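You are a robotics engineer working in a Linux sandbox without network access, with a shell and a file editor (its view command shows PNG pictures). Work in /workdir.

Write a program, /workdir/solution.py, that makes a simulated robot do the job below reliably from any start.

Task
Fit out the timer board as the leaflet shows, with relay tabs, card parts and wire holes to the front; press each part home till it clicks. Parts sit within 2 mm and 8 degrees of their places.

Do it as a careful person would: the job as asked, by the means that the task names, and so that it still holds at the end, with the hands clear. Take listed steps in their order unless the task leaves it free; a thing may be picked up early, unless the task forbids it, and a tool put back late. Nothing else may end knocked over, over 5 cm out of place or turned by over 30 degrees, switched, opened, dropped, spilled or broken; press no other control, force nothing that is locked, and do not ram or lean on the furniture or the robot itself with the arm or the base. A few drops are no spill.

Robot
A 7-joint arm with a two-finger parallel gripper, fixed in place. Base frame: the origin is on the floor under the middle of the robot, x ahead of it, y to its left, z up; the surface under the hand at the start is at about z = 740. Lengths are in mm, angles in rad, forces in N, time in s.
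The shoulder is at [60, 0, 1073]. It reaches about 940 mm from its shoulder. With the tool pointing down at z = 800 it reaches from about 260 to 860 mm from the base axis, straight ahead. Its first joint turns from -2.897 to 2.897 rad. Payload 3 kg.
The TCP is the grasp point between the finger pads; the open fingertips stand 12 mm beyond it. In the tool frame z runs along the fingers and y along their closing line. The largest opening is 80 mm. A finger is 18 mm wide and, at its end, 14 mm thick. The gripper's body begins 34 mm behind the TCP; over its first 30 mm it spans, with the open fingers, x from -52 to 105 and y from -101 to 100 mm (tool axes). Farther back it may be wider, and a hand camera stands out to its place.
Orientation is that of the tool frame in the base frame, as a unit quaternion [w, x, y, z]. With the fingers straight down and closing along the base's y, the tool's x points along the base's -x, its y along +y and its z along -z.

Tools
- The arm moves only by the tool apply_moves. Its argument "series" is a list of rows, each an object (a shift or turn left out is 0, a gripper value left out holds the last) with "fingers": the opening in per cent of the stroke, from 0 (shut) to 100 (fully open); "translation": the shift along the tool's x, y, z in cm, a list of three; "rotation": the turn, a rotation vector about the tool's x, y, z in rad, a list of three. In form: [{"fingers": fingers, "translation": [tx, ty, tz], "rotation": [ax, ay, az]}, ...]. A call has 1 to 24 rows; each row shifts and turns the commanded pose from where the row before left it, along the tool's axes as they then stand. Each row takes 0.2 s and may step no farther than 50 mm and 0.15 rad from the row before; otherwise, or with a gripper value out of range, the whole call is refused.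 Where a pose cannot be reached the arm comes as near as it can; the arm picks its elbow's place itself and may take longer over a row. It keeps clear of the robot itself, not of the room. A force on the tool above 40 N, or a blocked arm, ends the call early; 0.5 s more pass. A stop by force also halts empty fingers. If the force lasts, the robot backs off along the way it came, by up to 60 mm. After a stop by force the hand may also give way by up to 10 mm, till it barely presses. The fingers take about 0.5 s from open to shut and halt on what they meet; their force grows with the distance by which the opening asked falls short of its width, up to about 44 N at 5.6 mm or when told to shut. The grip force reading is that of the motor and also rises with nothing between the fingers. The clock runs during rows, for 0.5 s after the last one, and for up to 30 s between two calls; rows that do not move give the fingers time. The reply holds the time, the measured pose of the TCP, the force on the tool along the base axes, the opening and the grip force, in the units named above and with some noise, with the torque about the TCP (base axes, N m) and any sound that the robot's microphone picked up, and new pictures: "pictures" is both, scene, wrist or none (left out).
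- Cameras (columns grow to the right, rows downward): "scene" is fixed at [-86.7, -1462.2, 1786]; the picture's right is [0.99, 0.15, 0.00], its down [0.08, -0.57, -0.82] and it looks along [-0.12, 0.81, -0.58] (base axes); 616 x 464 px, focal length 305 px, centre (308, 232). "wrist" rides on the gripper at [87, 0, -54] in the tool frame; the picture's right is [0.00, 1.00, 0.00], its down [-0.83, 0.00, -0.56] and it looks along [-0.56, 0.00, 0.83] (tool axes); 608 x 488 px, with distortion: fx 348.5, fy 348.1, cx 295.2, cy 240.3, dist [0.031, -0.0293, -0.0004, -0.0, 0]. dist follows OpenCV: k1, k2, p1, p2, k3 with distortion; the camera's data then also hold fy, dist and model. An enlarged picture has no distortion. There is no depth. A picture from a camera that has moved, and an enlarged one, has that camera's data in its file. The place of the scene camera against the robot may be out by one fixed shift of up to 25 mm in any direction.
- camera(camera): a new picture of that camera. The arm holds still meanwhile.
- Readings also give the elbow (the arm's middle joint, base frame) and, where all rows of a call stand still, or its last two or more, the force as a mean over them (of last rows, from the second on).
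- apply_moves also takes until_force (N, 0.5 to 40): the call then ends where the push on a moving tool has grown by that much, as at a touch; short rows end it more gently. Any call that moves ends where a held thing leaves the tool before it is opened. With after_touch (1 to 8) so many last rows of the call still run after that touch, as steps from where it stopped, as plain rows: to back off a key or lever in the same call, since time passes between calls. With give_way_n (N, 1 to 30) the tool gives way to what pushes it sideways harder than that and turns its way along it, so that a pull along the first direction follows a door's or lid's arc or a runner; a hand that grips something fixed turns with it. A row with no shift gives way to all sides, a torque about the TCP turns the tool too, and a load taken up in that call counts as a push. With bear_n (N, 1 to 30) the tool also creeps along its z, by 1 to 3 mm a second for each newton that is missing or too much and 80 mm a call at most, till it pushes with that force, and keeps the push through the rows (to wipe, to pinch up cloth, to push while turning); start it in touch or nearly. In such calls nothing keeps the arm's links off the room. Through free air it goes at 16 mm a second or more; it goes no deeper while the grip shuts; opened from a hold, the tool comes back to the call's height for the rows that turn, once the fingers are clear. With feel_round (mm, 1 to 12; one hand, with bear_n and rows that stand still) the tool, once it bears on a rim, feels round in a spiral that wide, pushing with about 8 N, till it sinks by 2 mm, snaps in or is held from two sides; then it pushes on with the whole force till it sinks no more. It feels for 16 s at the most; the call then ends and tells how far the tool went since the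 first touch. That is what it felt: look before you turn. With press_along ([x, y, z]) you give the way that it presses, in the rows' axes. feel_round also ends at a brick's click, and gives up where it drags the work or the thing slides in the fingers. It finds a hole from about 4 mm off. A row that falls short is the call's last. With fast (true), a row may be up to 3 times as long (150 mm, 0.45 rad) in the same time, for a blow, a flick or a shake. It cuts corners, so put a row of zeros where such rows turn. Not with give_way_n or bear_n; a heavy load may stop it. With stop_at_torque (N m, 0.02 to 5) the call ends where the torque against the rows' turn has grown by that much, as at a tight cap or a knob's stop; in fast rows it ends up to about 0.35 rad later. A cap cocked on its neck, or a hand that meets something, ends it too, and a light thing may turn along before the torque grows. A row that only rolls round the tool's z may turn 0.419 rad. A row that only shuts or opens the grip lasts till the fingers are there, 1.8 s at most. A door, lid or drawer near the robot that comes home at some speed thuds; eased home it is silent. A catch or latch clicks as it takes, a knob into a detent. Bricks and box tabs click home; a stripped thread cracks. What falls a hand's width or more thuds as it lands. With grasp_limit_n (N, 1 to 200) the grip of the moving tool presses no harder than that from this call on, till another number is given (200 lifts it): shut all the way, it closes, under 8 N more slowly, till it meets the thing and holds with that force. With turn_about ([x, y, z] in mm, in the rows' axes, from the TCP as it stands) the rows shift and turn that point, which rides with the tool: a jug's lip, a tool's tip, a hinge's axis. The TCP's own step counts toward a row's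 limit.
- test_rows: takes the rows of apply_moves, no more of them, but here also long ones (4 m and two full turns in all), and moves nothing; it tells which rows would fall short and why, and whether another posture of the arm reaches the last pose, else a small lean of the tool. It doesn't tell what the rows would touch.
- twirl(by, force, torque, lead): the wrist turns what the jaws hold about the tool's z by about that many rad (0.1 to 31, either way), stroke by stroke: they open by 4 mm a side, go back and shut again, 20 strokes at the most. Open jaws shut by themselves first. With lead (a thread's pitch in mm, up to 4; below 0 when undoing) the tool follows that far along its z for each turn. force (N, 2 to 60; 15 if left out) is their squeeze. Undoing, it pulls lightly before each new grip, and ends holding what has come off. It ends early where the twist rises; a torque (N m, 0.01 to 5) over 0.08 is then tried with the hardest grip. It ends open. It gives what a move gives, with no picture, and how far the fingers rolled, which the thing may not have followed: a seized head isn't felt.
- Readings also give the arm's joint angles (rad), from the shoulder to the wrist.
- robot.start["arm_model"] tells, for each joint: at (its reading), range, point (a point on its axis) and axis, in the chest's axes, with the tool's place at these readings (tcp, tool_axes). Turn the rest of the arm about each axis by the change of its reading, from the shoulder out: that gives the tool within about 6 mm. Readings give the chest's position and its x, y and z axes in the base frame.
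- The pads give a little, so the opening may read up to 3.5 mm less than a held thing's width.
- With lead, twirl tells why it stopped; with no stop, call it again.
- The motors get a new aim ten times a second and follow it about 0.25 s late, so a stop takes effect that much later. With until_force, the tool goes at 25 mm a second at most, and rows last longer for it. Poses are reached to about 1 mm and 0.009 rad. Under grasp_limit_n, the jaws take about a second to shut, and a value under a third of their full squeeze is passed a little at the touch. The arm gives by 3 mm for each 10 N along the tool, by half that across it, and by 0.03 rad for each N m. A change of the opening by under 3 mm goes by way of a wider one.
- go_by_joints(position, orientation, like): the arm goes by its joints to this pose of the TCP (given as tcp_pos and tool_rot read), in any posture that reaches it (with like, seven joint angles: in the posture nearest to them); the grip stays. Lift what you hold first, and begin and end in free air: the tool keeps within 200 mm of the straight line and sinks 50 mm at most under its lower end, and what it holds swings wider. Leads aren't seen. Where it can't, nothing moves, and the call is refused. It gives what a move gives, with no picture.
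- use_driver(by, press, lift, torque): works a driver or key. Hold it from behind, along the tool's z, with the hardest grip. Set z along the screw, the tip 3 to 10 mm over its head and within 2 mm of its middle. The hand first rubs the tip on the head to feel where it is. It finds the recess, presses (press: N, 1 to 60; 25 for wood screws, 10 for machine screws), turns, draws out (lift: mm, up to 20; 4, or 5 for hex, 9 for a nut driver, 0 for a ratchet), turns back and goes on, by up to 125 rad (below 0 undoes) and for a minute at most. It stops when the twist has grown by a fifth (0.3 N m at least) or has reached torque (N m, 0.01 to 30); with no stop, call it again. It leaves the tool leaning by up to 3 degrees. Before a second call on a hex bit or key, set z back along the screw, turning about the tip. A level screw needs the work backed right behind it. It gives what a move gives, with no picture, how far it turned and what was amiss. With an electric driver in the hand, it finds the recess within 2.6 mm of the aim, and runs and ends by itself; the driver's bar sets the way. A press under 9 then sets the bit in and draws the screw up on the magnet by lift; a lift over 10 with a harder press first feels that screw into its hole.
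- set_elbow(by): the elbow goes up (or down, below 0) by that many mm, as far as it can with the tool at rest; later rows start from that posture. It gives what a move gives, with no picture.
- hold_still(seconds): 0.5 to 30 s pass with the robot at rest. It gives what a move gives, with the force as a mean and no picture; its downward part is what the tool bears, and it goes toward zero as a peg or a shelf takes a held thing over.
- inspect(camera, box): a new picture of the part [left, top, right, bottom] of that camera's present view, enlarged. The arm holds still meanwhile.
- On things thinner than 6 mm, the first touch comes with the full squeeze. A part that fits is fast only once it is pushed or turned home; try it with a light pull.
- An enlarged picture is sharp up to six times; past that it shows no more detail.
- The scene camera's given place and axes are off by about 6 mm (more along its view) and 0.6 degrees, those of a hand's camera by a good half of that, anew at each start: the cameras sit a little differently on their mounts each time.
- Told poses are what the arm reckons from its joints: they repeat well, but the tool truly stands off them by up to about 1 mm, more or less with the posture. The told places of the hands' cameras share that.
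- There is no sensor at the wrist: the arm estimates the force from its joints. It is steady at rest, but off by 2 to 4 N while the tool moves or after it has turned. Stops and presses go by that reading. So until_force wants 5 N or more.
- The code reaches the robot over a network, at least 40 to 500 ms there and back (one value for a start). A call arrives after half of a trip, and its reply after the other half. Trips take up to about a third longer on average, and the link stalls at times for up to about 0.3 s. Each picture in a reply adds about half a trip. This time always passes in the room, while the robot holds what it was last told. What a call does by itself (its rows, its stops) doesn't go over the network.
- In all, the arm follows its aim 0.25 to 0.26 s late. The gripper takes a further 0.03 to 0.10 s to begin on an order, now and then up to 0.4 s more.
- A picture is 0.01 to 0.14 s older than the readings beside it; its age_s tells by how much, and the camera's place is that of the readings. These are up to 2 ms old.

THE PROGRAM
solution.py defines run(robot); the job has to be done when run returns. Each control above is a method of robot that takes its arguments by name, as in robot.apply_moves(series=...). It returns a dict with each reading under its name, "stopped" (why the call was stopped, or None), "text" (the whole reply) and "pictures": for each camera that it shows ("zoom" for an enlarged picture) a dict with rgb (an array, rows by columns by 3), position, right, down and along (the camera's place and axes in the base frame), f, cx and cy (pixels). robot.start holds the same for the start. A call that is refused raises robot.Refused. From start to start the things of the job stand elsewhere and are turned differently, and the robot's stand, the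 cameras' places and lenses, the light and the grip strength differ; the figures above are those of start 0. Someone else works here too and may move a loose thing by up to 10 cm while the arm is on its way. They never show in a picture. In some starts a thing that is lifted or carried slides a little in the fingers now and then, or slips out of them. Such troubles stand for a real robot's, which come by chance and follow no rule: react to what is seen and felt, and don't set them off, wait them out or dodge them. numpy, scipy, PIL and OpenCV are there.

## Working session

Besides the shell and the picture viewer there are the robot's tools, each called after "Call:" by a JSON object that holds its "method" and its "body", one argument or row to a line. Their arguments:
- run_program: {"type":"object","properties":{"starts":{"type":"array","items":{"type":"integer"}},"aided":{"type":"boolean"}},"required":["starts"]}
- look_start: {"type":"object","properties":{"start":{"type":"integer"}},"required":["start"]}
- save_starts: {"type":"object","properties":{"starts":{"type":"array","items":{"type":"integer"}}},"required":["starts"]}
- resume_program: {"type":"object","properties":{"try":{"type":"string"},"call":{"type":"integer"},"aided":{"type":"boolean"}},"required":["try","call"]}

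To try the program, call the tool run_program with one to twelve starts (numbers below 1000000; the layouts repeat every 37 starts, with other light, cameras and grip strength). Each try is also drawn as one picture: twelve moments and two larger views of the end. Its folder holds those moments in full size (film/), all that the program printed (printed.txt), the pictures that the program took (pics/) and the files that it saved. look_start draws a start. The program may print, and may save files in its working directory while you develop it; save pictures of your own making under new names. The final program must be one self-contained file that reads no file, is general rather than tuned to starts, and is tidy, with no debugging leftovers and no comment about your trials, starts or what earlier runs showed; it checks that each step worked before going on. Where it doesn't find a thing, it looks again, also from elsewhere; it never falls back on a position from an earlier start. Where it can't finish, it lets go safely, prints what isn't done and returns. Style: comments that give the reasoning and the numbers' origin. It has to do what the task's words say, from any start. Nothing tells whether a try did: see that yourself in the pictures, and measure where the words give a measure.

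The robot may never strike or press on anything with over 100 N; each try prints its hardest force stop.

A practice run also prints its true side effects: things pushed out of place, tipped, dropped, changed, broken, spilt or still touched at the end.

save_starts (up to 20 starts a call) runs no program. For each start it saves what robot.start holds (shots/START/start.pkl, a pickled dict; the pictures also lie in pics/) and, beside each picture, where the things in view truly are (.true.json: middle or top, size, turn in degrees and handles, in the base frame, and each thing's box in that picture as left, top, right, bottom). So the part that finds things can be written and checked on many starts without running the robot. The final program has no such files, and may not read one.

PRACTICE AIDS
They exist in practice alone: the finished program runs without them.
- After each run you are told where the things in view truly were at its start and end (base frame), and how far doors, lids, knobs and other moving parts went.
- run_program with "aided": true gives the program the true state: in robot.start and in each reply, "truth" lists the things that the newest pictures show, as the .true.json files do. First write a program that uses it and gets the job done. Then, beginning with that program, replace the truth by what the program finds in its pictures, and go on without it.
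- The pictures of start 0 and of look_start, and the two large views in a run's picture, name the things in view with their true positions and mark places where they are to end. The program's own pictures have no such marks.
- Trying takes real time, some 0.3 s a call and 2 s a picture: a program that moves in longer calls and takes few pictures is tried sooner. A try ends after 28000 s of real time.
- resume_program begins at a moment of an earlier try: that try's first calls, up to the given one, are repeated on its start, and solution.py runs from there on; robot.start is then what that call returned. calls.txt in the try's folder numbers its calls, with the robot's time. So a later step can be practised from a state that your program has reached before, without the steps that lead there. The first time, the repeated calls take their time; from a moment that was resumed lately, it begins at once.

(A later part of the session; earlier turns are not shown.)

```bash
cd /workdir && cat src/60_scene.py
```

```text
# ---------------------------------------------------------------------------------------------
# The scene: what is where, moving through it, and finding the parts in it
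# ---------------------------------------------------------------------------------------------
# The six ways to rest on a face, upright first.
ATTITUDES = [turn(np.pi / 2 * axis) for axis in (0 * X, X, -X, Y, -Y, 2 * X)]
RESTING = np.array([turn(yaw * Z) @ face for face in ATTITUDES for yaw in np.radians(np.arange(0, 360, 10))])
ASKEW = Rotation.random(3000, random_state=1).as_matrix()


class Part:
    def __init__(self, kind, frame):
        self.kind, self.frame = kind, frame
        self.seated, self.stays_free = False, False

    @property
    def solids(self):
        return moved(self.kind.solids, self.frame)

    @property
    def middle(self):
        return carry(self.frame, self.kind.middle)


def levelled(kind, frame):
    """Of a round part's equal poses, the one whose y axis is level."""
    if kind.round_about is None:
        return frame
    axis = frame[:3, :3] @ kind.round_about
    across = np.cross(Z, axis)
    if norm(across) < 0.05:
        return frame
    spin = swing(frame[:3, 1], across * np.sign(across @ frame[:3, 1] or 1))
    return turned_about(carry(frame, kind.middle), spin) @ frame


def refine(shots, kind, frame, spread, reaches, blockers):
    """Fit a part's pose, from a guess and how far off (three shifts, three turns) that may be."""
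    centred, back = frame @ pose(kind.middle), pose(-kind.middle)
    values, share = fit(shots, kind.solids, lambda v, _: nudged(centred, v) @ back, spread, reaches, blockers)
    return share, nudged(centred, values) @ back


def markings_seen(shots, kind, frame, blockers):
    """Votes for a pose by the markings on a part's front: for where one shows, against where not."""
    votes = 0
    for shot in shots:
        points, normals, tones = outline_points(shot, moved(kind.solids, frame), shot.fingers() + blockers)
        step = 0.8 * shot.scale(frame[:3, 3])
        columns, rows = np.int32((shot.project(points) + step * normals).clip(0, shot.size - 1)).T
        marked = np.char.startswith(tones, "not") & colour_mask(shot, kind.hue)[rows, columns]
        if marked.any():
            votes += np.sum(find_edges(shot, shot.rgb, points[marked], normals[marked], tones[marked], step)[1] - 0.3)
    return votes


def triangulate(shots, pixels):
    """The point nearest to one ray of each shot."""
    rays = [shot.rays(pixel) for shot, pixel in zip(shots, pixels)]
    across = [np.eye(3) - np.outer(ray, ray) / (ray @ ray) for ray in rays]
    return np.linalg.solve(sum(across), sum(a @ shot.eye for a, shot in zip(across, shots)))


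def silhouette_guesses(shots, patches, kinds, rotations, count):
    """The kinds and poses whose silhouettes reach as far as the patches do, in 16 directions."""
    centre = triangulate(shots, [patch.mean(0) for patch in patches])
    compass = np.array([(np.cos(a), np.sin(a)) for a in np.arange(16) * np.pi / 8])
    walls, heights = [], []             # planes through the eye that touch a patch
    for shot, patch in zip(shots, patches):
        reach = ((patch - shot.centre) @ compass.T).max(0) + 0.5
        normals = np.c_[compass, -reach / shot.f] @ shot.frame[:3, :3].T
        walls.append(normals / norm(normals, axis=1, keepdims=True))
        heights.append(walls[-1] @ (shot.eye - centre))
    walls, heights, guesses = np.vstack(walls), np.concatenate(heights), []
    for kind in kinds:
        corners = corners_of([solid for solid in kind.solids if solid.tone == kind.hue]) - kind.middle
        gaps = heights - np.array([(walls @ rotation @ corners.T).max(1) for rotation in rotations])
        weights = np.ones_like(gaps)
        for _ in range(4):              # reweighted, as glare or a neighbour may hide one side
            shifts = np.linalg.solve(np.einsum("rw,wi,wj->rij", weights, walls, walls),
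                                     ((weights * gaps) @ walls)[..., None])[..., 0]
            misses = gaps - shifts @ walls.T
            weights = 1 / (1 + misses ** 2)
        # Upright wins a tie; the ball in the dish can't show which way up the dish is.
        scores = np.log1p(misses ** 2).mean(1) + (10 if kind is DISH else 0.02) * (1 - rotations[:, 2, 2])
        guesses += [(score, kind, pose(centre + shift, rotation) @ pose(-kind.middle))
                    for score, shift, rotation in zip(scores, shifts, rotations)]
    chosen = []
    for _, kind, frame in sorted(guesses, key=first):
        axes = np.eye(3) if kind.round_about is None else kind.round_about
        if all(kind is not other or norm((frame - known)[:3, :3] @ axes) > 0.6 for other, known in chosen):
            chosen.append((kind, frame))
            if len(chosen) == count:
                break
    return chosen


class Scene:
    def __init__(self, arm):
        self.arm, self.parts = arm, []
        self.held, self.in_hand = None, None        # the part in the fingers, and its pose in the tool
        self.mishaps = []                           # tool poses at which something went wrong
        self.board, self.leaflet = find_board(arm), None

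    # -- what is where

    def solids(self, without=()):
        solids = moved(BOARD + FIXTURES + [BENCH], self.board)
        if self.leaflet is not None:
            solids.append(LEAFLET_STAND.moved(self.leaflet))
        for part in self.parts:
            if part is not self.held and part not in without:
                solids += part.solids
        return solids

    def obstacles(self, without=()):
        return Obstacles(self.solids(without))

    def around(self, point, without=()):
        """What may hide something near a point."""
        return self.obstacles(without).near(point, 70).solids

    def on_bench(self, point):
        x, y, _ = carry(inv(self.board), point)
        return BENCH_LEFT - 10 < x < BENCH_RIGHT + 10 and BENCH_FRONT - 10 < y < 280

    def loose(self, kind=None):
        """The parts of the kit, or of one kind, that aren't home yet."""
        return [part for part in self.parts if part.kind.hold and not part.seated and kind in (None, part.kind)]

    def is_stuck(self, part):
        """Whether a part is a pin with its stem through the board itself."""
        x, y, z = carry(inv(self.board), part.frame[:3, 3])
        return part.kind is PIN and abs(x) < 117 and abs(y) < 77 and z < BOARD_TOP - 6 and part.frame[2, 2] > 0.9

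    def missing(self, kind):
        return sum(step[0] is kind for step in STEPS) > sum(part.kind is kind for part in self.parts)

    # -- moving

    def travel(self, target, **options):
        """Up, across and down to a pose, as low as leaves room round the hand and its load."""
        arm, obstacles, bench = self.arm, self.obstacles(), self.board[2, 3]
        hand = HAND + finger_solids(round(max(arm.gap, options.get("opening", 0))))
        if self.held:
            hand = hand + moved(self.held.kind.solids, self.in_hand)
        corners = corners_of(hand)
        if abs(arm.reply["joint angles"][2]) > 0.55:        # the elbow has sagged to one side
            arm.take(arm.robot.set_elbow(by=200))

        def raised(tool, floor):
            return shifted(tool, max(bench + floor - carry(tool, corners)[:, 2].min(), 0) * Z)

        # 55 mm passes over any loose part, also one that has been moved since it was seen.
        for floor in (55, 85, 120, 160, 210, 280):
            path = [raised(tool, floor) for tool in [arm.aim] + arm.line(arm.aim, target, 20)]
            height = max(tool[2, 3] for tool in path[1:-1] or path) if floor > 55 else 0
            ends = [shifted(tool, max(height - tool[2, 3], 0) * Z) for tool in (path[0], path[-1])]
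            if all(obstacles.clearance(hand, tool) > 10 and carry(tool, corners)[:, 2].min() > bench + 50
                   for tool in arm.line(*ends, 20)):
                break
        # Repeating a corner makes the arm pause there, where it would otherwise cut it.
        corners = [tool for end, goal in zip(ends, (arm.aim, target)) for tool in
                   ([end, end] if end[2, 3] > goal[2, 3] + 1 else [end])]
        # A load goes at 100 mm/s, so that it doesn't fly far if it slips.
        arm.go(*corners, target, step=20 if self.held else 45, **options)

    def viewpoints(self, point, headings, pitches, distance):
        """For each heading that allows it, a pose with a free sight of a point."""
        obstacles = self.obstacles([part for part in self.parts if norm(part.middle - point) < 12])
        above = point + np.arange(4, 60, 2)[:, None] * Z
        sight = above[np.argmax(obstacles.room(above) > 1)]         # the point may lie in a socket
        for heading in headings:
            for pitch in pitches:
                tool = viewing_pose(point, heading, pitch, distance)
                joints = self.arm.posture(tool)
                if (joints is not None and self.arm.strain(joints) < 0.6
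                        and obstacles.clearance(HAND + finger_solids(OPEN), tool) > 15
                        and not obstacles.hide(carry(tool, CAMERA_ON_TOOL[:3, 3]), sight)):
                    yield heading, tool
                    break

    def look_at(self, spot, heading, pitch, distance):
        """A picture of a spot (board frame) from about a heading (from straight ahead), or None."""
        ahead = heading_of(self.board) + np.pi / 2
        for _, tool in self.viewpoints(carry(self.board, spot), ahead + heading + np.array([0, 0.3, -0.3]),
                                       pitch - np.array([0, 0.25, 0.5, 0.7]), distance):
            self.travel(tool, picture=True)
            return self.arm.shot
        return None

    # -- finding things

    def get_bearings(self):
        """Find the leaflet, calibrate the camera on the board, and find what lies about."""
        shots = self.survey(0)
        measure_colour_cast(self.arm.camera, shots, self.board)
        self.leaflet = find_leaflet(shots, self.board)
        close = [self.look_at((0, -5, 35), *view) for view in (
            (-1.3, 0.35, 230), (-0.7, -0.1, 220), (0, 0.5, 210), (0, -0.3, 230), (0.7, 0.1, 195), (1.5, 0.35, 230))]
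        self.board = calibrate(self.arm.camera, shots + [shot for shot in close if shot], self.board)
        self.leaflet = find_leaflet(shots, self.board)
        self.take_stock(shots)

    def survey(self, attempt):
        """Three pictures that cover the bench; each attempt sees it from another side."""
        y, heading, pitch = ((10, 0, 0.35), (-20, 1.3, 0.3), (60, 0, 0.1), (-20, -1.2, 0.3))[attempt % 4]
        shots = [self.look_at((x, y, 35), heading, pitch, 390) for x in (-270, 0, 270)]
        return [shot for shot in shots if shot]

    def printed_or_fingers(self, shot):
        """The mask of the fingers and the leaflet's pictures, which begin well above its foot."""
        return shot.cover(shot.fingers() + [LEAFLET.moved(self.leaflet @ pose((0, 12, 10)))], 3)

    def known(self, shot, hue):
        """The mask of all that is known to show a colour."""
        solids = [solid for part in self.parts if part.kind.hue == hue for solid in part.solids]
        if hue == "lime":
            solids += moved([box(*socket, poles * POLE + 3, 13, BOARD_TOP, RIM)
                             for poles, socket in enumerate(BLOCK_SOCKETS, 2)], self.board)
        hidden = self.printed_or_fingers(shot) | shot.cover(solids, int(2 + 1.5 * shot.scale(self.board[:3, 3])))
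        if hue in ("orange", "yellow"):  # the board stands on brass pillars
            hidden |= shot.cover([UNDER_BOARD.moved(self.board)]) & ~shot.cover([BOARD[0].moved(self.board)])
        return hidden

    def take_stock(self, shots):
        """Examine all that survey pictures show and the scene doesn't hold yet."""
        tried = []
        for shot, hue in itertools.product(shots, HUE_ANGLES):
            contacts = shot.cover(moved(BOARD[3:6], self.board))    # gold on green blurs to lime and yellow
            hidden = self.known(shot, hue) | contacts & (hue in ("lime", "yellow"))
            for patch in sorted(colour_patches(shot, hue, hidden), key=len, reverse=True):
                spot = shot.on_level(patch.mean(0), self.board[2, 3] + 22)
                explained = self.known(shot, hue)[patch[:, 1], patch[:, 0]].mean() > 0.5
                if (len(patch) / shot.scale(spot) ** 2 > 50 and self.on_bench(spot) and not explained
                        and shot.inside(patch, 2).all()
                        and not any(hue == other and norm(spot - place) < 20 for other, place in tried)):
                    tried.append((hue, spot))
                    self.examine(spot, [kind for kind in KINDS if kind.hue == hue])
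        for kind in (FUSE, SINK):
            for spot in self.metal_spots(shots, kind):
                if self.missing(kind) and all(norm(part.middle - spot) > 15 for part in self.parts):
                    self.examine(spot, [kind])

    def metal_spots(self, shots, kind):
        """Where a part without a colour may be: on plain faces, edges that nothing known explains."""
        if kind is FUSE:
            yield from carry(self.board, np.array(FUSE_NESTS) + kind.middle)
        if not self.missing(kind):
            return
        bench = box((BENCH_LEFT + BENCH_RIGHT) / 2, 40, BENCH_RIGHT - BENCH_LEFT - 16, -2 * BENCH_FRONT + 64, -1, 0)
        plates = [box(x, -15.5, 100, 180, 0, 5) for x in (RACK_X, TRAY_X)]
        faces = [box(x, -15.5, 90, 146, 4, 5) for x in (RACK_X, TRAY_X)]
        things = moved([solid for solid in BOARD[1:] + FIXTURES if solid.corners[:, 2].min() > 0], self.board)
        things += [solid for part in self.parts for solid in part.solids] + [LEAFLET_STAND.moved(self.leaflet)]
        peaks = []
        for shot in shots:
            def cover(solids, grow=0):
                return shot.cover(moved(solids, self.board), grow)
            rgb, scale = shot.rgb, shot.scale(self.board[:3, 3])
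            light = tone_of(rgb, "light")
            edges = (np.hypot(cv2.Sobel(light, -1, 1, 0), cv2.Sobel(light, -1, 0, 1)) / 0.25 - 0.4).clip(0, 1)
            plain = cover([bench]) & ~cover(plates + FIXTURES[:2], 5) | cover(faces)
            # The board has its print; there it is grey that stands out, though glare looks the same.
            odd = edges * plain + 0.3 * (tone_of(rgb, "green") < 0.06) * cover([box(0, 0, 220, 140, 19, 20)])
            odd = cv2.GaussianBlur(np.float32(odd * ~shot.cover(things + shot.fingers(), 5)), (0, 0),
                                   kind.size / 7 * scale)
            for row, column in np.argwhere((odd > 0.06) & (odd == cv2.dilate(odd, np.ones((25, 25))))):
                peaks.append((odd[row, column], shot.on_level((column, row), self.board[2, 3] + 15)))
        tried = []
        for _, spot in sorted(peaks, key=first, reverse=True):
            if len(tried) < 4 and all(norm(spot - other) > 30 for other in tried):
                tried.append(spot)
                yield spot

    def examine(self, spot, kinds):
        """Look closely at a spot from two sides, and add the part there to the scene."""
        hue, best, used = kinds[0].hue, (0, None, None), []
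        span = 50 + max(kind.size for kind in kinds) * 0.9
        now = heading_and_lean(self.arm.aim)[0]
        headings = sorted(np.arange(16) * np.pi / 8, key=lambda heading: abs(wrap(heading - now)))
        views, shots, patches = list(self.viewpoints(spot, headings, (0.1, -0.2, 0.4, -0.4), 210)), [], []
        for _ in range(4):
            heading = next((h for h, _ in views if all(abs(wrap(h - other)) > 1.1 for other in used[-1:])
                            and all(abs(wrap(h - other)) > 0.5 for other in used)), None)
            if heading is None:
                break
            used.append(heading)
            self.travel(dict(views)[heading])
            shot = self.arm.zoom(spot, span)
            if hue:
                near = [patch for patch in colour_patches(shot, hue, self.known(shot, hue))
                        if len(patch) / shot.scale(spot) ** 2 > 35]
                if not near and not shots and len(used) > 1:
                    break
                if not near:
                    continue
                patches.append(min(near, key=lambda patch: norm(patch.mean(0) - shot.project(spot))))
            shots.append(shot)
            if len(shots) > 1:
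                best = max(best, self.recognise(shots[-2:], patches[-2:], spot, kinds), key=first)
                if best[0] > 0.62 or best[0] < 0.3 and not hue:
                    break
        share, kind, frame = best
        if share < 0.45:
            return None
        part = Part(kind, levelled(kind, frame))
        if self.is_stuck(part):             # the board holds it upright, its head flat on it
            x, y, _ = carry(inv(self.board) @ frame, PIN.hold[3] * Z)
            part.frame = self.board @ pose((x, y, STUCK_FOOT))
        self.parts = [other for other in self.parts if other.seated or norm(other.middle - part.middle) > 8]
        self.parts.append(part)
        return part

    def recognise(self, shots, patches, spot, kinds):
        """The best match to two close pictures: its share of outline found, its kind and its pose."""
        blockers, best = self.around(spot), (0, None, None)
        supports = Obstacles(blockers)

        def match(kind, frame, spread, reaches):
            share, frame = refine(shots, kind, frame, spread, reaches, blockers)
            corners = carry(frame, kind.corners)
            amiss = max(supports.room(corners).min(), self.board[2, 3] - corners[:, 2].min())
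            share *= 2 if kind is DISH else 1                       # the ball's gloss blurs half its outline
            share -= 0.3 * np.clip((amiss - 2) / 3, 0, 1)           # afloat, or sunk in the bench
            return share - 0.04 * (1 - frame[2, 2]) * (kind is not FUSE), kind, frame

        for rotations in (RESTING, ASKEW):
            if patches:
                guesses = silhouette_guesses(shots, patches, kinds, rotations, 8)
            else:
                guesses = self.outline_guesses(shots, spot, kinds[0], rotations is ASKEW)
            rough = [match(kind, frame, [2, 2, 2, 0.15, 0.15, 0.15], (2.5, 1.2, 0.6)) for kind, frame in guesses]
            fine = [match(kind, frame, [1, 1, 1, 0.1, 0.1, 0.1], (1, 0.6, 0.4, 0.4))
                    for _, kind, frame in sorted(rough, key=first, reverse=True)[:3]]
            best = max(best, *fine, key=first)
            if best[0] > 0.62:
                break
        share, kind, frame = best
        if kind is None or len(kind.twins) > 1:
            return best
        # The outline is the same from behind: the markings tell which way the part faces.
        _, _, turned = match(kind, frame @ pose(rotation=turn(np.pi * Z)), [1, 1, 1, 0.1, 0.1, 0.1], (0.6, 0.4, 0.4))
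        return share, kind, max(frame, turned, key=lambda way: markings_seen(shots, kind, way, blockers))

    def outline_guesses(self, shots, spot, kind, askew):
        """Poses that match a metal part's outlines, at the heights that it may rest on."""
        found, others = [], [solid for part in self.parts for solid in part.solids]
        masks = [~shot.cover(shot.fingers() + others, 4)
                 & shot.cover([turned_piece([(-10, kind.size + 25), (10, kind.size + 25)]).moved(pose(spot))])
                 for shot in shots]
        for level in ((15, 20, 25, 30) if askew else (0, 5, 10)):
            grid = grid_around(pose((*spot[:2], self.board[2, 3] + level)), kind.size + 40, kind.size + 40, 0.8)
            found += match_outlines(shots, masks, flat_outlines(kind.solids), grid, np.radians(np.arange(0, 180, 4)))
        return [(kind, frame) for _, frame in found]
```

```bash
cd /workdir && cat src/40_arm.py src/50_bench.py; cat dev/plantest.py dev/why.py dev/trace.py dev/rec.py build
```

```text
# ---------------------------------------------------------------------------------------------
# The arm
# ---------------------------------------------------------------------------------------------
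TOOL_DOWN = np.diag([-1.0, 1.0, -1.0])
OPEN = 80.0
BENCH_Z = 740.0                         # roughly, from the description; calibration measures it


class Trouble(Exception):
    """A step didn't work; whoever catches this looks again and retries."""


def tool_rotation(heading, pitch=0.0):
    """Fingers down, the camera looking towards `heading`; pitch > 0 turns its gaze downward."""
    return turn(heading * Z) @ TOOL_DOWN @ turn(pitch * Y)


def heading_and_lean(tool):
    """A tool's pose as the turn of its last joint's sense (unwrapped) and a lean from upright."""
    lean = swing(-Z, tool[:3, 2])
    heading = heading_of(turn(-lean) @ tool[:3, :3] @ TOOL_DOWN)
    # The last joint allows -2.08 to 3.65 rad from the arm's own direction: 0.79 is the middle.
    middle = np.arctan2(tool[1, 3], tool[0, 3]) + 0.79
    return middle + wrap(heading - middle), lean


class Arm:
    """Moves the tool to poses in the base frame and keeps the latest readings."""

    def __init__(self, robot):
        self.robot, self.camera = robot, Camera()
        self.model = robot.start["arm_model"]
        self.chest = np.array(robot.start["chest position"])
        self.range = np.array(self.model["range"])
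        self.offset, self.sounds, self.opening = np.zeros(3), "", OPEN
        self.take(robot.start)
        self.aim = self.tool

    def take(self, reply):
        """Note a reply. The tool's pose is kept consistent with the told place of the camera."""
        if "tcp_pos" in reply:
            self.reply, self.gap = reply, reply["finger_gap"]
            w, *vector = reply["tool_rot"]
            self.told = pose(reply["tcp_pos"], Rotation.from_quat([*vector, w]).as_matrix())
        self.sounds += str(reply.get("heard") or "")
        pictures = reply.get("pictures") or {}
        picture = pictures.get("zoom") or pictures.get("wrist")
        if picture:
            self.shot = Shot(picture, self.camera, None, self.gap)
            self.shot.tool = self.shot.told @ inv(CAMERA_ON_TOOL)
            self.offset = self.shot.tool[:3, 3] - self.told[:3, 3]
            self.told[:3, :3] = self.shot.tool[:3, :3]
        return reply

    @property
    def tool(self):
        return shifted(self.told, self.offset)

    @property
    def force(self):
        return np.array(self.reply.get("mean force", self.reply["force"]), float)

    # -- kinematics

    def forward(self, joints):
        """The tool's pose at some joint angles, and each joint's axis and a point on it."""
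        frame, axes, points = pose(self.chest), [], []
        for axis, point, angle in zip(self.model["axis"], self.model["point"], joints - self.model["at"]):
            axes.append(frame[:3, :3] @ axis)
            points.append(carry(frame, point))
            frame = frame @ turned_about(point, angle * np.array(axis))
        tool = frame @ pose(self.model["tcp"], np.transpose(self.model["tool_axes"]))
        return tool, np.array(axes), np.array(points)

    def posture(self, tool):
        """Joint angles for a pose, with the elbow up and clear of all limits; None if there are none."""
        direction = np.arctan2(tool[1, 3], tool[0, 3])
        joints = np.array([direction, 0.4, 0, 2.0, 0, 0.7, direction - heading_and_lean(tool)[0]])
        low, high = self.range.T + np.array([[0.06], [-0.06]])
        low[3] = 0.62                   # a straighter elbow is too near the end of the arm's reach
        weights, ease = np.array([1, 1, 1, 300, 300, 300]), np.array([1, 1, 0.5, 1, 1, 1, 1])
        for _ in range(25):
            joints = joints.clip(low, high)
            now, axes, points = self.forward(joints)
            miss = weights * np.r_[tool[:3, 3] - now[:3, 3], turn_vector(tool @ inv(now))]
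            if norm(miss) < 1:
                return joints if abs(joints[2]) < 1.0 else None
            jacobian = weights[:, None] * np.c_[np.cross(axes, now[:3, 3] - points), axes].T * ease
            step = jacobian.T @ np.linalg.solve(jacobian @ jacobian.T + 100 * np.eye(6), miss)
            joints = joints + step * ease / max(1, abs(step).max() / 0.4)
        return None

    def strain(self, joints):
        """0 in an easy posture; it grows near the joints' limits and with a stretched elbow."""
        margins = np.minimum(joints - self.range[:, 0], self.range[:, 1] - joints)
        return 2.5 * np.sum((0.4 - margins).clip(0)) + 2.5 * max(0.95 - joints[3], 0)

    def forearm(self, joints):
        """Points inside the forearm and the wrist's side housing; neither is over 62 mm from one."""
        _, axes, points = self.forward(joints)
        return [points[5] + (points[3] - points[5]) * along + axes[5] * aside
                for along in (0, 0.25, 0.5) for aside in (-70, 0, 70)]

    # -- motion

    def follow(self, path, opening=None, rest=0, picture=False, **options):
        """Send a list of poses as rows. Returns why the motion stopped early, or None."""
        if opening is not None:
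            self.opening = float(np.clip(opening, 0, OPEN))
        path = list(path) + [path[-1] if len(path) else self.aim] * rest
        while path:
            batch, path, rows = path[:24], path[24:], []
            for before, after in zip([self.aim] + batch, batch):
                step = inv(before) @ after
                rows.append({"translation": (step[:3, 3] / 10).tolist(),
                             "rotation": turn_vector(step).tolist(), "fingers": self.opening / OPEN * 100})
            pictures = "wrist" if picture and not path else "none"
            reply = self.take(self.robot.apply_moves(series=rows, pictures=pictures, **options))
            self.aim = batch[-1]
            if reply["stopped"] or "out of reach" in reply["text"] or "bear_n" in options:
                self.aim = self.tool
                return reply["stopped"] or ("out of reach" if "out of reach" in reply["text"] else None)
        return None

    @staticmethod
    def line(start, end, step=45.0):
        """Poses from start to end, the last joint turning the way that its range allows."""
        (heading, lean), (end_heading, end_lean) = heading_and_lean(start), heading_and_lean(end)
        shift = end[:3, 3] - start[:3, 3]
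        count = int(max(norm(shift) / step, np.hypot(end_heading - heading, norm(end_lean - lean)) / 0.125)) + 1
        return [pose(start[:3, 3] + shift * s,
                     turn(lean + (end_lean - lean) * s) @ tool_rotation(heading + (end_heading - heading) * s))
                for s in np.arange(1, count + 1) / count]

    def go(self, *targets, step=45.0, rest=1, **options):
        """Move freely through some poses; anything that stops the arm on the way is trouble."""
        # Joint friction leaves the tool about 0.5 mm off its aim: meet the reading half way.
        drift = self.tool @ inv(self.aim)
        self.aim = pose((self.aim[:3, 3] + self.tool[:3, 3]) / 2,
                        turn(turn_vector(drift) / 2) @ self.aim[:3, :3])
        path = []
        for target in targets:
            path += self.line(path[-1] if path else self.aim, target, step)
        stopped = self.follow(path, rest=rest, **options)
        if stopped:
            raise Trouble(f"the arm stopped on its way ({stopped})")

    def shift(self, by, step=45.0, **options):
        """Move by a vector from the present aim. Returns why it stopped early, or None."""
        count = int(norm(by) / step) + 1
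        return self.follow([shifted(self.aim, np.array(by) * k / count) for k in range(1, count + 1)],
                           **options)

    def settle(self, target):
        """Go a short way to a pose. The joints stick and slip, so misses are only halved each time."""
        for gain in (1, 0.5, 0.5, 0.5):
            miss, twist = target[:3, 3] - self.tool[:3, 3], turn_vector(target @ inv(self.tool))
            if norm(miss) < 0.45 and norm(twist) < 0.008:
                return
            twist = twist * (0.7 if norm(twist) > 0.006 else 0)
            miss = miss * (gain if norm(miss) > 2 else 0.5)
            self.follow(self.line(self.aim, pose(self.aim[:3, 3] + miss, turn(twist) @ self.aim[:3, :3])))

    # -- pictures

    def look(self):
        self.take(self.robot.camera(camera="wrist"))
        return self.shot

    def zoom(self, point, span):
        """An enlarged picture, about `span` mm high, round a point."""
        seen = carry(inv(self.tool @ CAMERA_ON_TOOL @ self.camera.mount), point)
        lens = self.robot.start["pictures"]["wrist"]
        size = np.array(lens["rgb"].shape[1::-1])
        half = size / 2 * np.clip(span * lens["f"] / seen[2] / size[1], 1 / 6, 0.95)
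        middle = np.clip(seen[:2] / seen[2] * lens["f"] + (lens["cx"], lens["cy"]), half, size - half)
        corners = [int(v) for v in (*(middle - half), *(middle + half))]
        self.take(self.robot.inspect(camera="wrist", box=corners))
        return self.shot


def viewing_pose(point, heading, pitch, distance):
    """The tool pose that has a point in the middle of the picture, at a distance."""
    rotation = tool_rotation(heading, pitch)
    return pose(point - rotation @ carry(CAMERA_ON_TOOL, distance * Z), rotation)


# ---------------------------------------------------------------------------------------------
# Finding the board, calibrating the camera on it, and finding the leaflet
# ---------------------------------------------------------------------------------------------
def nudged(frame, values):
    """A pose shifted by values[:3] and turned about its own origin by values[3:6] (base axes)."""
    return pose(frame[:3, 3] + values[:3], turn(values[3:6]) @ frame[:3, :3])


def match_board(shot, centre, size, cell, headings):
    green = np.uint8(tone_of(shot.rgb, "green") > 0.1)
    near_green = cv2.dilate(green, np.ones((int(14 * shot.scale(centre)) + 3,) * 2)) > 0
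    return match_outlines([shot], [near_green & ~shot.cover(shot.fingers(), 8)], flat_outlines(BOARD),
                          grid_around(pose(centre), size, size, cell), headings)[0]


def find_board(arm):
    """Look from where the hand is, then further and further to both sides."""
    start = np.arctan2(arm.tool[1, 3], arm.tool[0, 3])
    for side in (None, 0.5, -0.5, 1.0, -1.0, 0.0, 1.5, -1.5):
        if side is not None:
            now = np.arctan2(arm.tool[1, 3], arm.tool[0, 3])
            arc = np.linspace(now, np.clip(start + side, -1.9, 1.9), 4)[1:]
            arm.go(*[pose((480 * np.cos(a), 480 * np.sin(a), BENCH_Z + 330), tool_rotation(a, 0.15))
                     for a in arc], picture=True)
        centre = arm.shot.on_level(arm.shot.centre, BENCH_Z) * (1, 1, 0) + BENCH_Z * Z
        facing = np.arctan2(centre[1], centre[0]) - np.pi / 2
        score, board = match_board(arm.shot, centre, 900, 2.5, facing + np.radians(np.arange(-90, 91, 3)))
        if score > 0.27:                # a board in view scores over 0.3, anything else under 0.2
            return board
    raise Trouble("the board is nowhere to be seen")


def calibrate(camera, shots, board):
    """Find the camera's true mount and lens, and the board's pose, from several views of it."""
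    marks = corners_of([solid for solid in BOARD if solid.tone])
    sightings = []
    for shot in shots:
        # Each view is first matched by itself, as the told camera is several mm off.
        score, rough = match_board(shot, board[:3, 3], 360, 2.0,
                                   heading_of(board) + np.radians(np.arange(-4, 4.1, 2)))
        values, share = fit([shot], BOARD, lambda v, _: nudged(rough, v), [5, 5, 10, 0.01, 0.01, 0.03],
                            (4, 3, 2, 1, 1))
        if score > 0.2 and share > 0.4:
            pixels = shot.project(carry(nudged(rough, values), marks))
            seen = shot.inside(pixels)
            sightings.append((shot, marks[seen], pixels[seen]))
    if len(sightings) < 5:
        raise Trouble("too few clear views of the board to calibrate the camera")

    def place(values, _=None):
        camera.mount, camera.lens = nudged(np.eye(4), values), 1 + values[6]
        return nudged(board, np.r_[values[7:10], 0, 0, values[10]])

    def misses(values):
        frame = place(values)
        return np.concatenate([(shot.project(carry(frame, points)) - pixels).ravel()
                               for shot, points, pixels in sightings])

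    spread = np.array([6, 6, 6, 0.01, 0.01, 0.01, 0.005, 20, 20, 10, 0.05])
    values = least_squares(misses, np.zeros(11), x_scale=spread, loss="soft_l1").x
    values, share = fit([shot for shot, _, _ in sightings], BOARD, place, spread, (2, 1, 0.7, 0.5, 0.7),
                        start=values)
    if share < 0.5:
        raise Trouble("the board's outlines don't fit the pictures")
    return place(values)


def measure_colour_cast(camera, shots, board):
    """The bench between the board and its neighbours is plain grey."""
    spots = carry(board, [(x, y, 0) for x in (-160, 155) for y in range(-90, 60, 6)])
    colours = []
    for shot in shots:
        pixels = shot.project(spots)
        columns, rows = np.int32(pixels[shot.inside(pixels, 2)]).T
        colours.append(shot.raw[rows, columns] + 1.0)
    colours = np.vstack(colours)
    camera.gains = np.float32(np.median(colours.mean(1, keepdims=True) / colours, 0))


def find_leaflet(shots, board):
    """The leaflet's pose: a coarse search for its bright foot and side edges, then a fit."""
    rim = [(x, 0, 1.5) for x in range(-195, 200, 15)]
    inward = [(0, 5, 7)] * len(rim)
    for side in (-1, 1):
        rim += [(210 * side, 190 * s, 265 * s) for s in np.linspace(0.03, 0.5, 8)]
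        inward += [(-6 * side, 0, 0)] * 8
    rim, inward = np.array(rim, float), np.array(inward, float)
    offsets = np.array([(x, y, 0) for x in range(-200, 201, 5) for y in range(90, 240, 4)])
    lights = [cv2.GaussianBlur(tone_of(shot.rgb, "light"), (0, 0), 1.5) for shot in shots]
    counts = [np.float32(~shot.cover(shot.fingers() + moved(BOARD + FIXTURES, board), 3)) for shot in shots]
    best = (-np.inf, None)
    for heading in np.radians(np.arange(-16, 17, 2)):
        facing, score = turn(heading * Z), 0
        for shot, light, count in zip(shots, lights, counts):
            pixels = [np.float32(shot.project(carry(board, offsets[:, None] + points @ facing.T)))
                      for points in (rim + inward, rim - inward * (1, 1, 0))]
            inner, outer, inner_counts, outer_counts = (
                cv2.remap(image, p[..., 0], p[..., 1], cv2.INTER_LINEAR) for image in (light, count) for p in pixels)
            score = score + np.sum((inner - outer).clip(-0.2, 0.2) * inner_counts * outer_counts, 1)
        best = max(best, (score.max(), board @ pose(offsets[score.argmax()], facing)), key=first)
    values, _ = fit(shots, [LEAFLET], lambda v, _: nudged(best[1], np.r_[v[:2], 0, 0, 0, v[2]]),
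                    [10, 10, 0.05], (7, 5, 3, 3))
    return nudged(best[1], np.r_[values[:2], 0, 0, 0, values[2]])
exec(open('dev/load.py').read())
class R: pass
def truth_scene(s):
    r=R(); r.start=pickle.load(open(f'shots/{s}/start.pkl','rb')); a=Arm(r)
    t=json.load(open(f'shots/{s}/pics/000_scene.true.json'))['things']+json.load(open(f'shots/{s}/pics/000_wrist.true.json'))['things']
    T=list({(x['name'],tuple(x['centre'])):x for x in t}.values())
    c=[x for x in T if 'red disp' in x['name']][0]; board=pose((*c['centre'][:2],740),turn(Z*np.radians(c['yaw'])))@pose((235,6,0))
    sc=Scene.__new__(Scene); sc.arm=a; sc.parts=[]; sc.held=None; sc.mishaps=[]; sc.board=board; sc.leaflet=board@pose((0,125,0))
    for x in T:
        if x['name']=='leaflet': sc.leaflet=pose((*x['centre'][:2],740),turn(Z*np.radians(x['yaw'])))@pose((0,-94,0))
        k=[k for k in KINDS if k.name.split()[0] in x['name'] and k.name.split()[-1] in x['name'] or (k is DISH and 'ball' in x['name'])]
        if not k: continue
        k=k[0]; Rm=turn(Z*np.radians(x['yaw'])); tilt=x.get('tilt',0)
        if k is FUSE: F=board@pose(min(FUSE_NESTS,key=lambda n:norm(carry(board,n)-x['centre'])))
        elif 'card' in k.name: F=board@pose(CARD_NESTS[k is PURPLE_CARD],turn(.06*X))
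        else:
            if k is not DISH and tilt>3: Rm=Rm@turn(np.radians(tilt)*(Y if k is BLOCKS[1] and s==7 or tilt<30 else X))
            F=pose(x['centre'],Rm)@pose(-k.middle); F[2,3]+=x['foot_top_z'][0]-carry(F,k.corners)[:,2].min() if k is not DISH else 740-F[2,3]
        sc.parts.append(Part(k,levelled(k,F)))
    return snap(sc)
def snap(sc):
    for p in sc.parts:
        if sc.is_stuck(p): x,y,_=carry(inv(sc.board)@p.frame,17*Z); p.frame=sc.board@pose((x,y,STUCK_FOOT))
    return sc
def desc(sc,F): G=inv(sc.board)@F; return f"{G[:3,3].round()} tilt {np.degrees(angle_between(G[:3,2],Z)):.0f}"
def lean(F): return round(np.degrees(angle_between(F[:3,2],-Z)))
def simulate(sc,s,verbose=False):
    job=Job.__new__(Job); job.scene=sc; job.arm=sc.arm; sc.survey=lambda a:[]; sc.take_stock=lambda s:None
    steps=list(STEPS); t0=time.time()
    while steps:
        kind=steps[0][0]
        for n in range(8):
            t=time.time(); job.surveys=4
            if not sc.loose(kind): print(s,kind.name,'absent') if hasattr(sc,'real') else 0; break
            was=[desc(sc,p.frame) for p in sc.loose(kind)]
            m=job.next_move(steps)
            if m is None: print(s,kind.name,was,'FAIL',round(time.time()-t),flush=True); sc.parts.remove(sc.loose(kind)[0]); break
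            part=m.part
            if verbose or m.route is not None or m.grip.cost>.7 or not m.final or time.time()-t>8: print(s,f'[{kind.name}]' if kind is not part.kind else '',part.kind.name,desc(sc,part.frame),'->','home' if m.final else desc(sc,m.end),'ROUGH'*m.grip.rough+(f'SLIDE {len(m.route)} {carry(inv(sc.board),m.route[-1]).round()}' if m.route is not None else ''),f'own {m.grip.cost:.1f} leans',lean(m.start@m.grip.tool),lean(m.end@m.grip.tool),m.grip.tool[:3,3].round(1),f'{time.time()-t:.0f}s',flush=True)
            part.frame=m.end
            if m.final: part.seated=True; break
            if part.kind is PIN and part.frame[2,2]>.9: part.frame=shifted(part.frame,-4*Z)
            part.frame=levelled(part.kind,part.frame); part.stays_free=False
        else: print(s,kind.name,'LOOP')
        steps.pop(0)
    print(s,'total',round(time.time()-t0))
def real_scene(f):
    d=pickle.load(open(f,'rb')); r=R(); r.start=pickle.load(open('shots/0/start.pkl','rb'))
    sc=Scene.__new__(Scene); sc.arm=Arm(r); sc.held=None; sc.mishaps=[]; sc.board=d['board']; sc.leaflet=d['leaflet']; sc.real=1
    sc.parts=[Part([k for k in KINDS if k.name==n][0],F) for n,F in d['parts']]
    return snap(sc)
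def any_scene(s): return real_scene(f'scenes/{s}.pkl') if os.path.exists(f'scenes/{s}.pkl') else truth_scene(s)
if __name__=='__main__':
    for s in map(int,sys.argv[1:]): simulate(any_scene(s),s)
exec(open('dev/plantest.py').read().split("if __name__")[0])
def why(sc,part,frame=None,ign=()):
    kind=part.kind; obstacles=sc.obstacles([part,*ign]); grips=grips_of(kind,True); frame=part.frame if frame is None else frame
    middle = carry(frame, kind.middle)
    by_fingers, by_hand = obstacles.near(middle, 75), obstacles.near(middle, 280)
    rows=[]
    for _, group in itertools.groupby(range(len(grips)), key=lambda n: grips[n].tool[:3, :3].tobytes()):
        group = np.array(list(group)); base = grips[group[0]]
        shifts = carry(inv(base.tool), [grips[number].tool[:3, 3] for number in group])
        for twin in kind.twins:
            tool = frame @ twin @ base.tool
            ln, roll = np.arccos(np.clip(-tool[2, 2], -1, 1)), abs(tool[2, 1])
            if ln > STEEPEST or roll > (0.6 if kind.round_about is None else 0.2): continue
            f = by_fingers.clearance(finger_solids(base.width + PLAY), tool, shifts); b = by_hand.clearance(HAND, tool, shifts)
            i=np.minimum(f-0.4,b-2).argmax(); j=sc.arm.posture(tool)
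            fa=obstacles.room(sc.arm.forearm(j)).min() if j is not None else -99
            h,l=heading_and_lean(tool)
            rows.append((min(f[i]-.4,b[i]-2,fa-62),f"w {base.width} head {np.degrees(wrap(h-heading_of(sc.board))):.0f} lean {np.degrees(ln):.0f} z {(inv(sc.board)@tool)[:3,2].round(2)} fing {f[i]:.1f} body {b[i]:.1f} forearm {fa:.0f}"))
    for r in sorted(rows,key=first,reverse=True)[:4]: print('    ',r[1])
if __name__=='__main__':
  for a in sys.argv[1:]:
    s,name=a.split(':'); sc=any_scene(int(s))
    L=inv(sc.board)@sc.leaflet
    for p in sc.parts:
        if name in p.kind.name:
            print(s,p.kind.name,desc(sc,p.frame),'yaw',round(np.degrees(heading_of(inv(sc.board)@p.frame))),'r',round(norm(p.middle[:2])),'in leaflet',carry(inv(sc.leaflet),p.middle).round(),'leaflet',L[:2,3].round(),round(np.degrees(heading_of(L))),'near',[(o.kind.name,(carry(inv(sc.board),o.middle)).round()[:2]) for o in sc.parts if o is not p and norm(o.middle-p.middle)<60])
            why(sc,p)


np.set_printoptions(suppress=True,linewidth=170,precision=1)
_T=[]; _R=[None]
def say(*a):
    _T.append(f"[{len(_R[0].log)-1}] "+' '.join(str(x) for x in a)); open('trace.txt','a').write(_T[-1]+'\n')
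def _wrap(cls,name,tag=None,after=None):
    f=getattr(cls,name) if cls else globals()[name]
    def g(*a,**k):
        old=_R[0].tag
        if tag: _R[0].tag=tag(*a,**k) if callable(tag) else tag
        t=_time.process_time()
        try: r=f(*a,**k)
        finally: _R[0].tag=old
        if after: after(r,_time.process_time()-t,*a,**k)
        return r
    if cls: setattr(cls,name,g)
    else: globals()[name]=g
_S=[None]
def _b(F): return carry(inv(_S[0].board),F)
def _d(F): G=inv(_S[0].board)@F; return f"{G[:3,3]} yaw {np.degrees(heading_of(G)):.0f} tilt {np.degrees(angle_between(G[:3,2],Z)):.0f}"
def _t(F): G=inv(_S[0].board)@F; h,l=heading_and_lean(F); return f"h {np.degrees(wrap(h-heading_of(_S[0].board))):.0f} lean {np.degrees(norm(l)):.0f}"
_wrap(Scene,'__init__',after=lambda r,t,s,a:_S.__setitem__(0,s))
_wrap(Scene,'get_bearings','cal',after=lambda r,t,s:say('bearings',s.board[:3,3],'leaflet',_d(s.leaflet),'parts',len(s.parts),'missing',[k.name for k in KINDS if s.missing(k)],f'cpu {t:.0f}'))
def _dump(r,t,s): _pickle.dump(dict(board=s.board,leaflet=s.leaflet,parts=[(p.kind.name,p.frame) for p in s.parts],camera=s.arm.camera.__dict__),open('scene.pkl','wb'))
_wrap(Scene,'get_bearings',after=_dump)
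_wrap(Scene,'survey','survey')
_last=[0]
_wrap(Scene,'recognise',after=lambda r,t,*a:_last.__setitem__(0,_last[0]+[round(float(r[0]),2)]))
def _ex(s,spot,kinds): _last[0]=[]; return 'examine '+kinds[0].name
_wrap(Scene,'examine',_ex,after=lambda r,t,s,spot,kinds:say('examine',kinds[0].hue or kinds[0].name,_last[0],(r.kind.name+' '+_d(r.frame)) if r else f'NOTHING at {_b(spot)}'))
_wrap(Job,'next_move',after=lambda r,t,*a:say('MOVE',r.part.kind.name,f'own {r.grip.cost:.1f}'+' ROUGH'*r.grip.rough+(f' SLIDE to {_b(r.route[-1])}' if r.route is not None else ''),'final' if r.final else 'to '+_d(r.end),'w',r.grip.width,r.grip.tool[:3,3],'pick',_t(r.start@r.grip.tool),'put',_t(r.end@r.grip.tool),f'cpu {t:.0f}') if r else say('NO MOVE'))
_fits=[]
_wrap(None,'fit',after=lambda r,t,*a,**k:_fits.append(r))
_wrap(Job,'pick',lambda s,m:'pick '+m.part.kind.name,after=lambda r,t,s,m:say('  picked',f'share {_fits[-1][1]:.2f}',_fits[-1][0][:3],'gap',s.arm.gap,'q',np.array(s.arm.reply['joint angles'])))
_wrap(Job,'slide',after=lambda r,t,s,q:say('  slid',r,_b(s.arm.tool[:3,3])))
_h=[0]; _H={}
def _ih(s): _h[0]=s.scene.in_hand; return 'hand '+s.scene.held.kind.name
_wrap(Job,'see_in_hand',after=lambda r,t,s:_H.__setitem__(len(_R[0].log)-1,(s.scene.held.kind.name,s.scene.in_hand)))
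_wrap(Job,'see_in_hand',_ih,after=lambda r,t,s:say('  in hand',[round(float(f[1]),2) for f in _fits[-4:]],carry(s.scene.in_hand,s.scene.held.kind.middle)-carry(_h[0],s.scene.held.kind.middle),np.degrees(turn_vector(s.scene.in_hand@inv(_h[0])))))
def _ph(r,t,s,g):
    L=_R[0].log; j=[i for i in range(len(L)-8,len(L)) if L[i][1].get('until_force') in(9,21,30)]
    say('  HOME board',f'{_fits[-1][1]:.2f}',_fits[-1][0][:3],'pushes',len(j),f'dz {L[j[-1]][2]["tcp_pos"][2]-(g@inv(s.scene.in_hand))[2,3]:.1f}' if j else '',s.arm.sounds)
_wrap(Job,'press_home','press',after=_ph)
_fp=Job.fit_part
def _fit_part(s,steps):
    try: _fp(s,steps)
    except Trouble as e: print('GAVE UP',e)
Job.fit_part=_fit_part
_print=print
def print(*a): say('!!',*a); _print(*a)
_run=run
def run(robot):
    _R[0]=robot=Recorder(robot); t=_time.process_time()
    try: _run(robot)
    finally:
        import resource; say('cpu',round(_time.process_time()-t),'MB',resource.getrusage(0).ru_maxrss//1000); robot.save(); _pickle.dump(_H,open('hands.pkl','wb')); open('trace.txt','w').write('\n'.join(_T)+'\n')
import pickle as _pickle, time as _time
class Recorder:
    def __init__(s,robot): s._r=robot; s.start=robot.start; s.Refused=robot.Refused; s.log=[('start',{},s._pack(robot.start))]; s.tag=None
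    def _pack(s,r):
        r=dict(r); r['pictures']={k:{**p,'rgb':cv2.imencode('.jpg',np.ascontiguousarray(p['rgb']),[cv2.IMWRITE_JPEG_QUALITY,97,cv2.IMWRITE_JPEG_SAMPLING_FACTOR,cv2.IMWRITE_JPEG_SAMPLING_FACTOR_444])[1]} for k,p in (r.get('pictures') or {}).items() if k!='scene'}
        r['tag']=getattr(s,'__dict__').get('tag'); return r
    def __getattr__(s,n):
        def f(**k):
            r=getattr(s._r,n)(**k); s.log.append((n,k,s._pack(r))); return r
        return f
    def save(s): _pickle.dump(s.log,open('log.pkl','wb'))
#!/bin/bash
cd /workdir
if [ "$1" = final ]; then cat src/*.py > solution.py; else cat src/*.py dev/rec.py dev/trace.py > solution.py; [ -n "$1" ] && echo "$1" >> solution.py; fi
python3 -m py_compile solution.py
```

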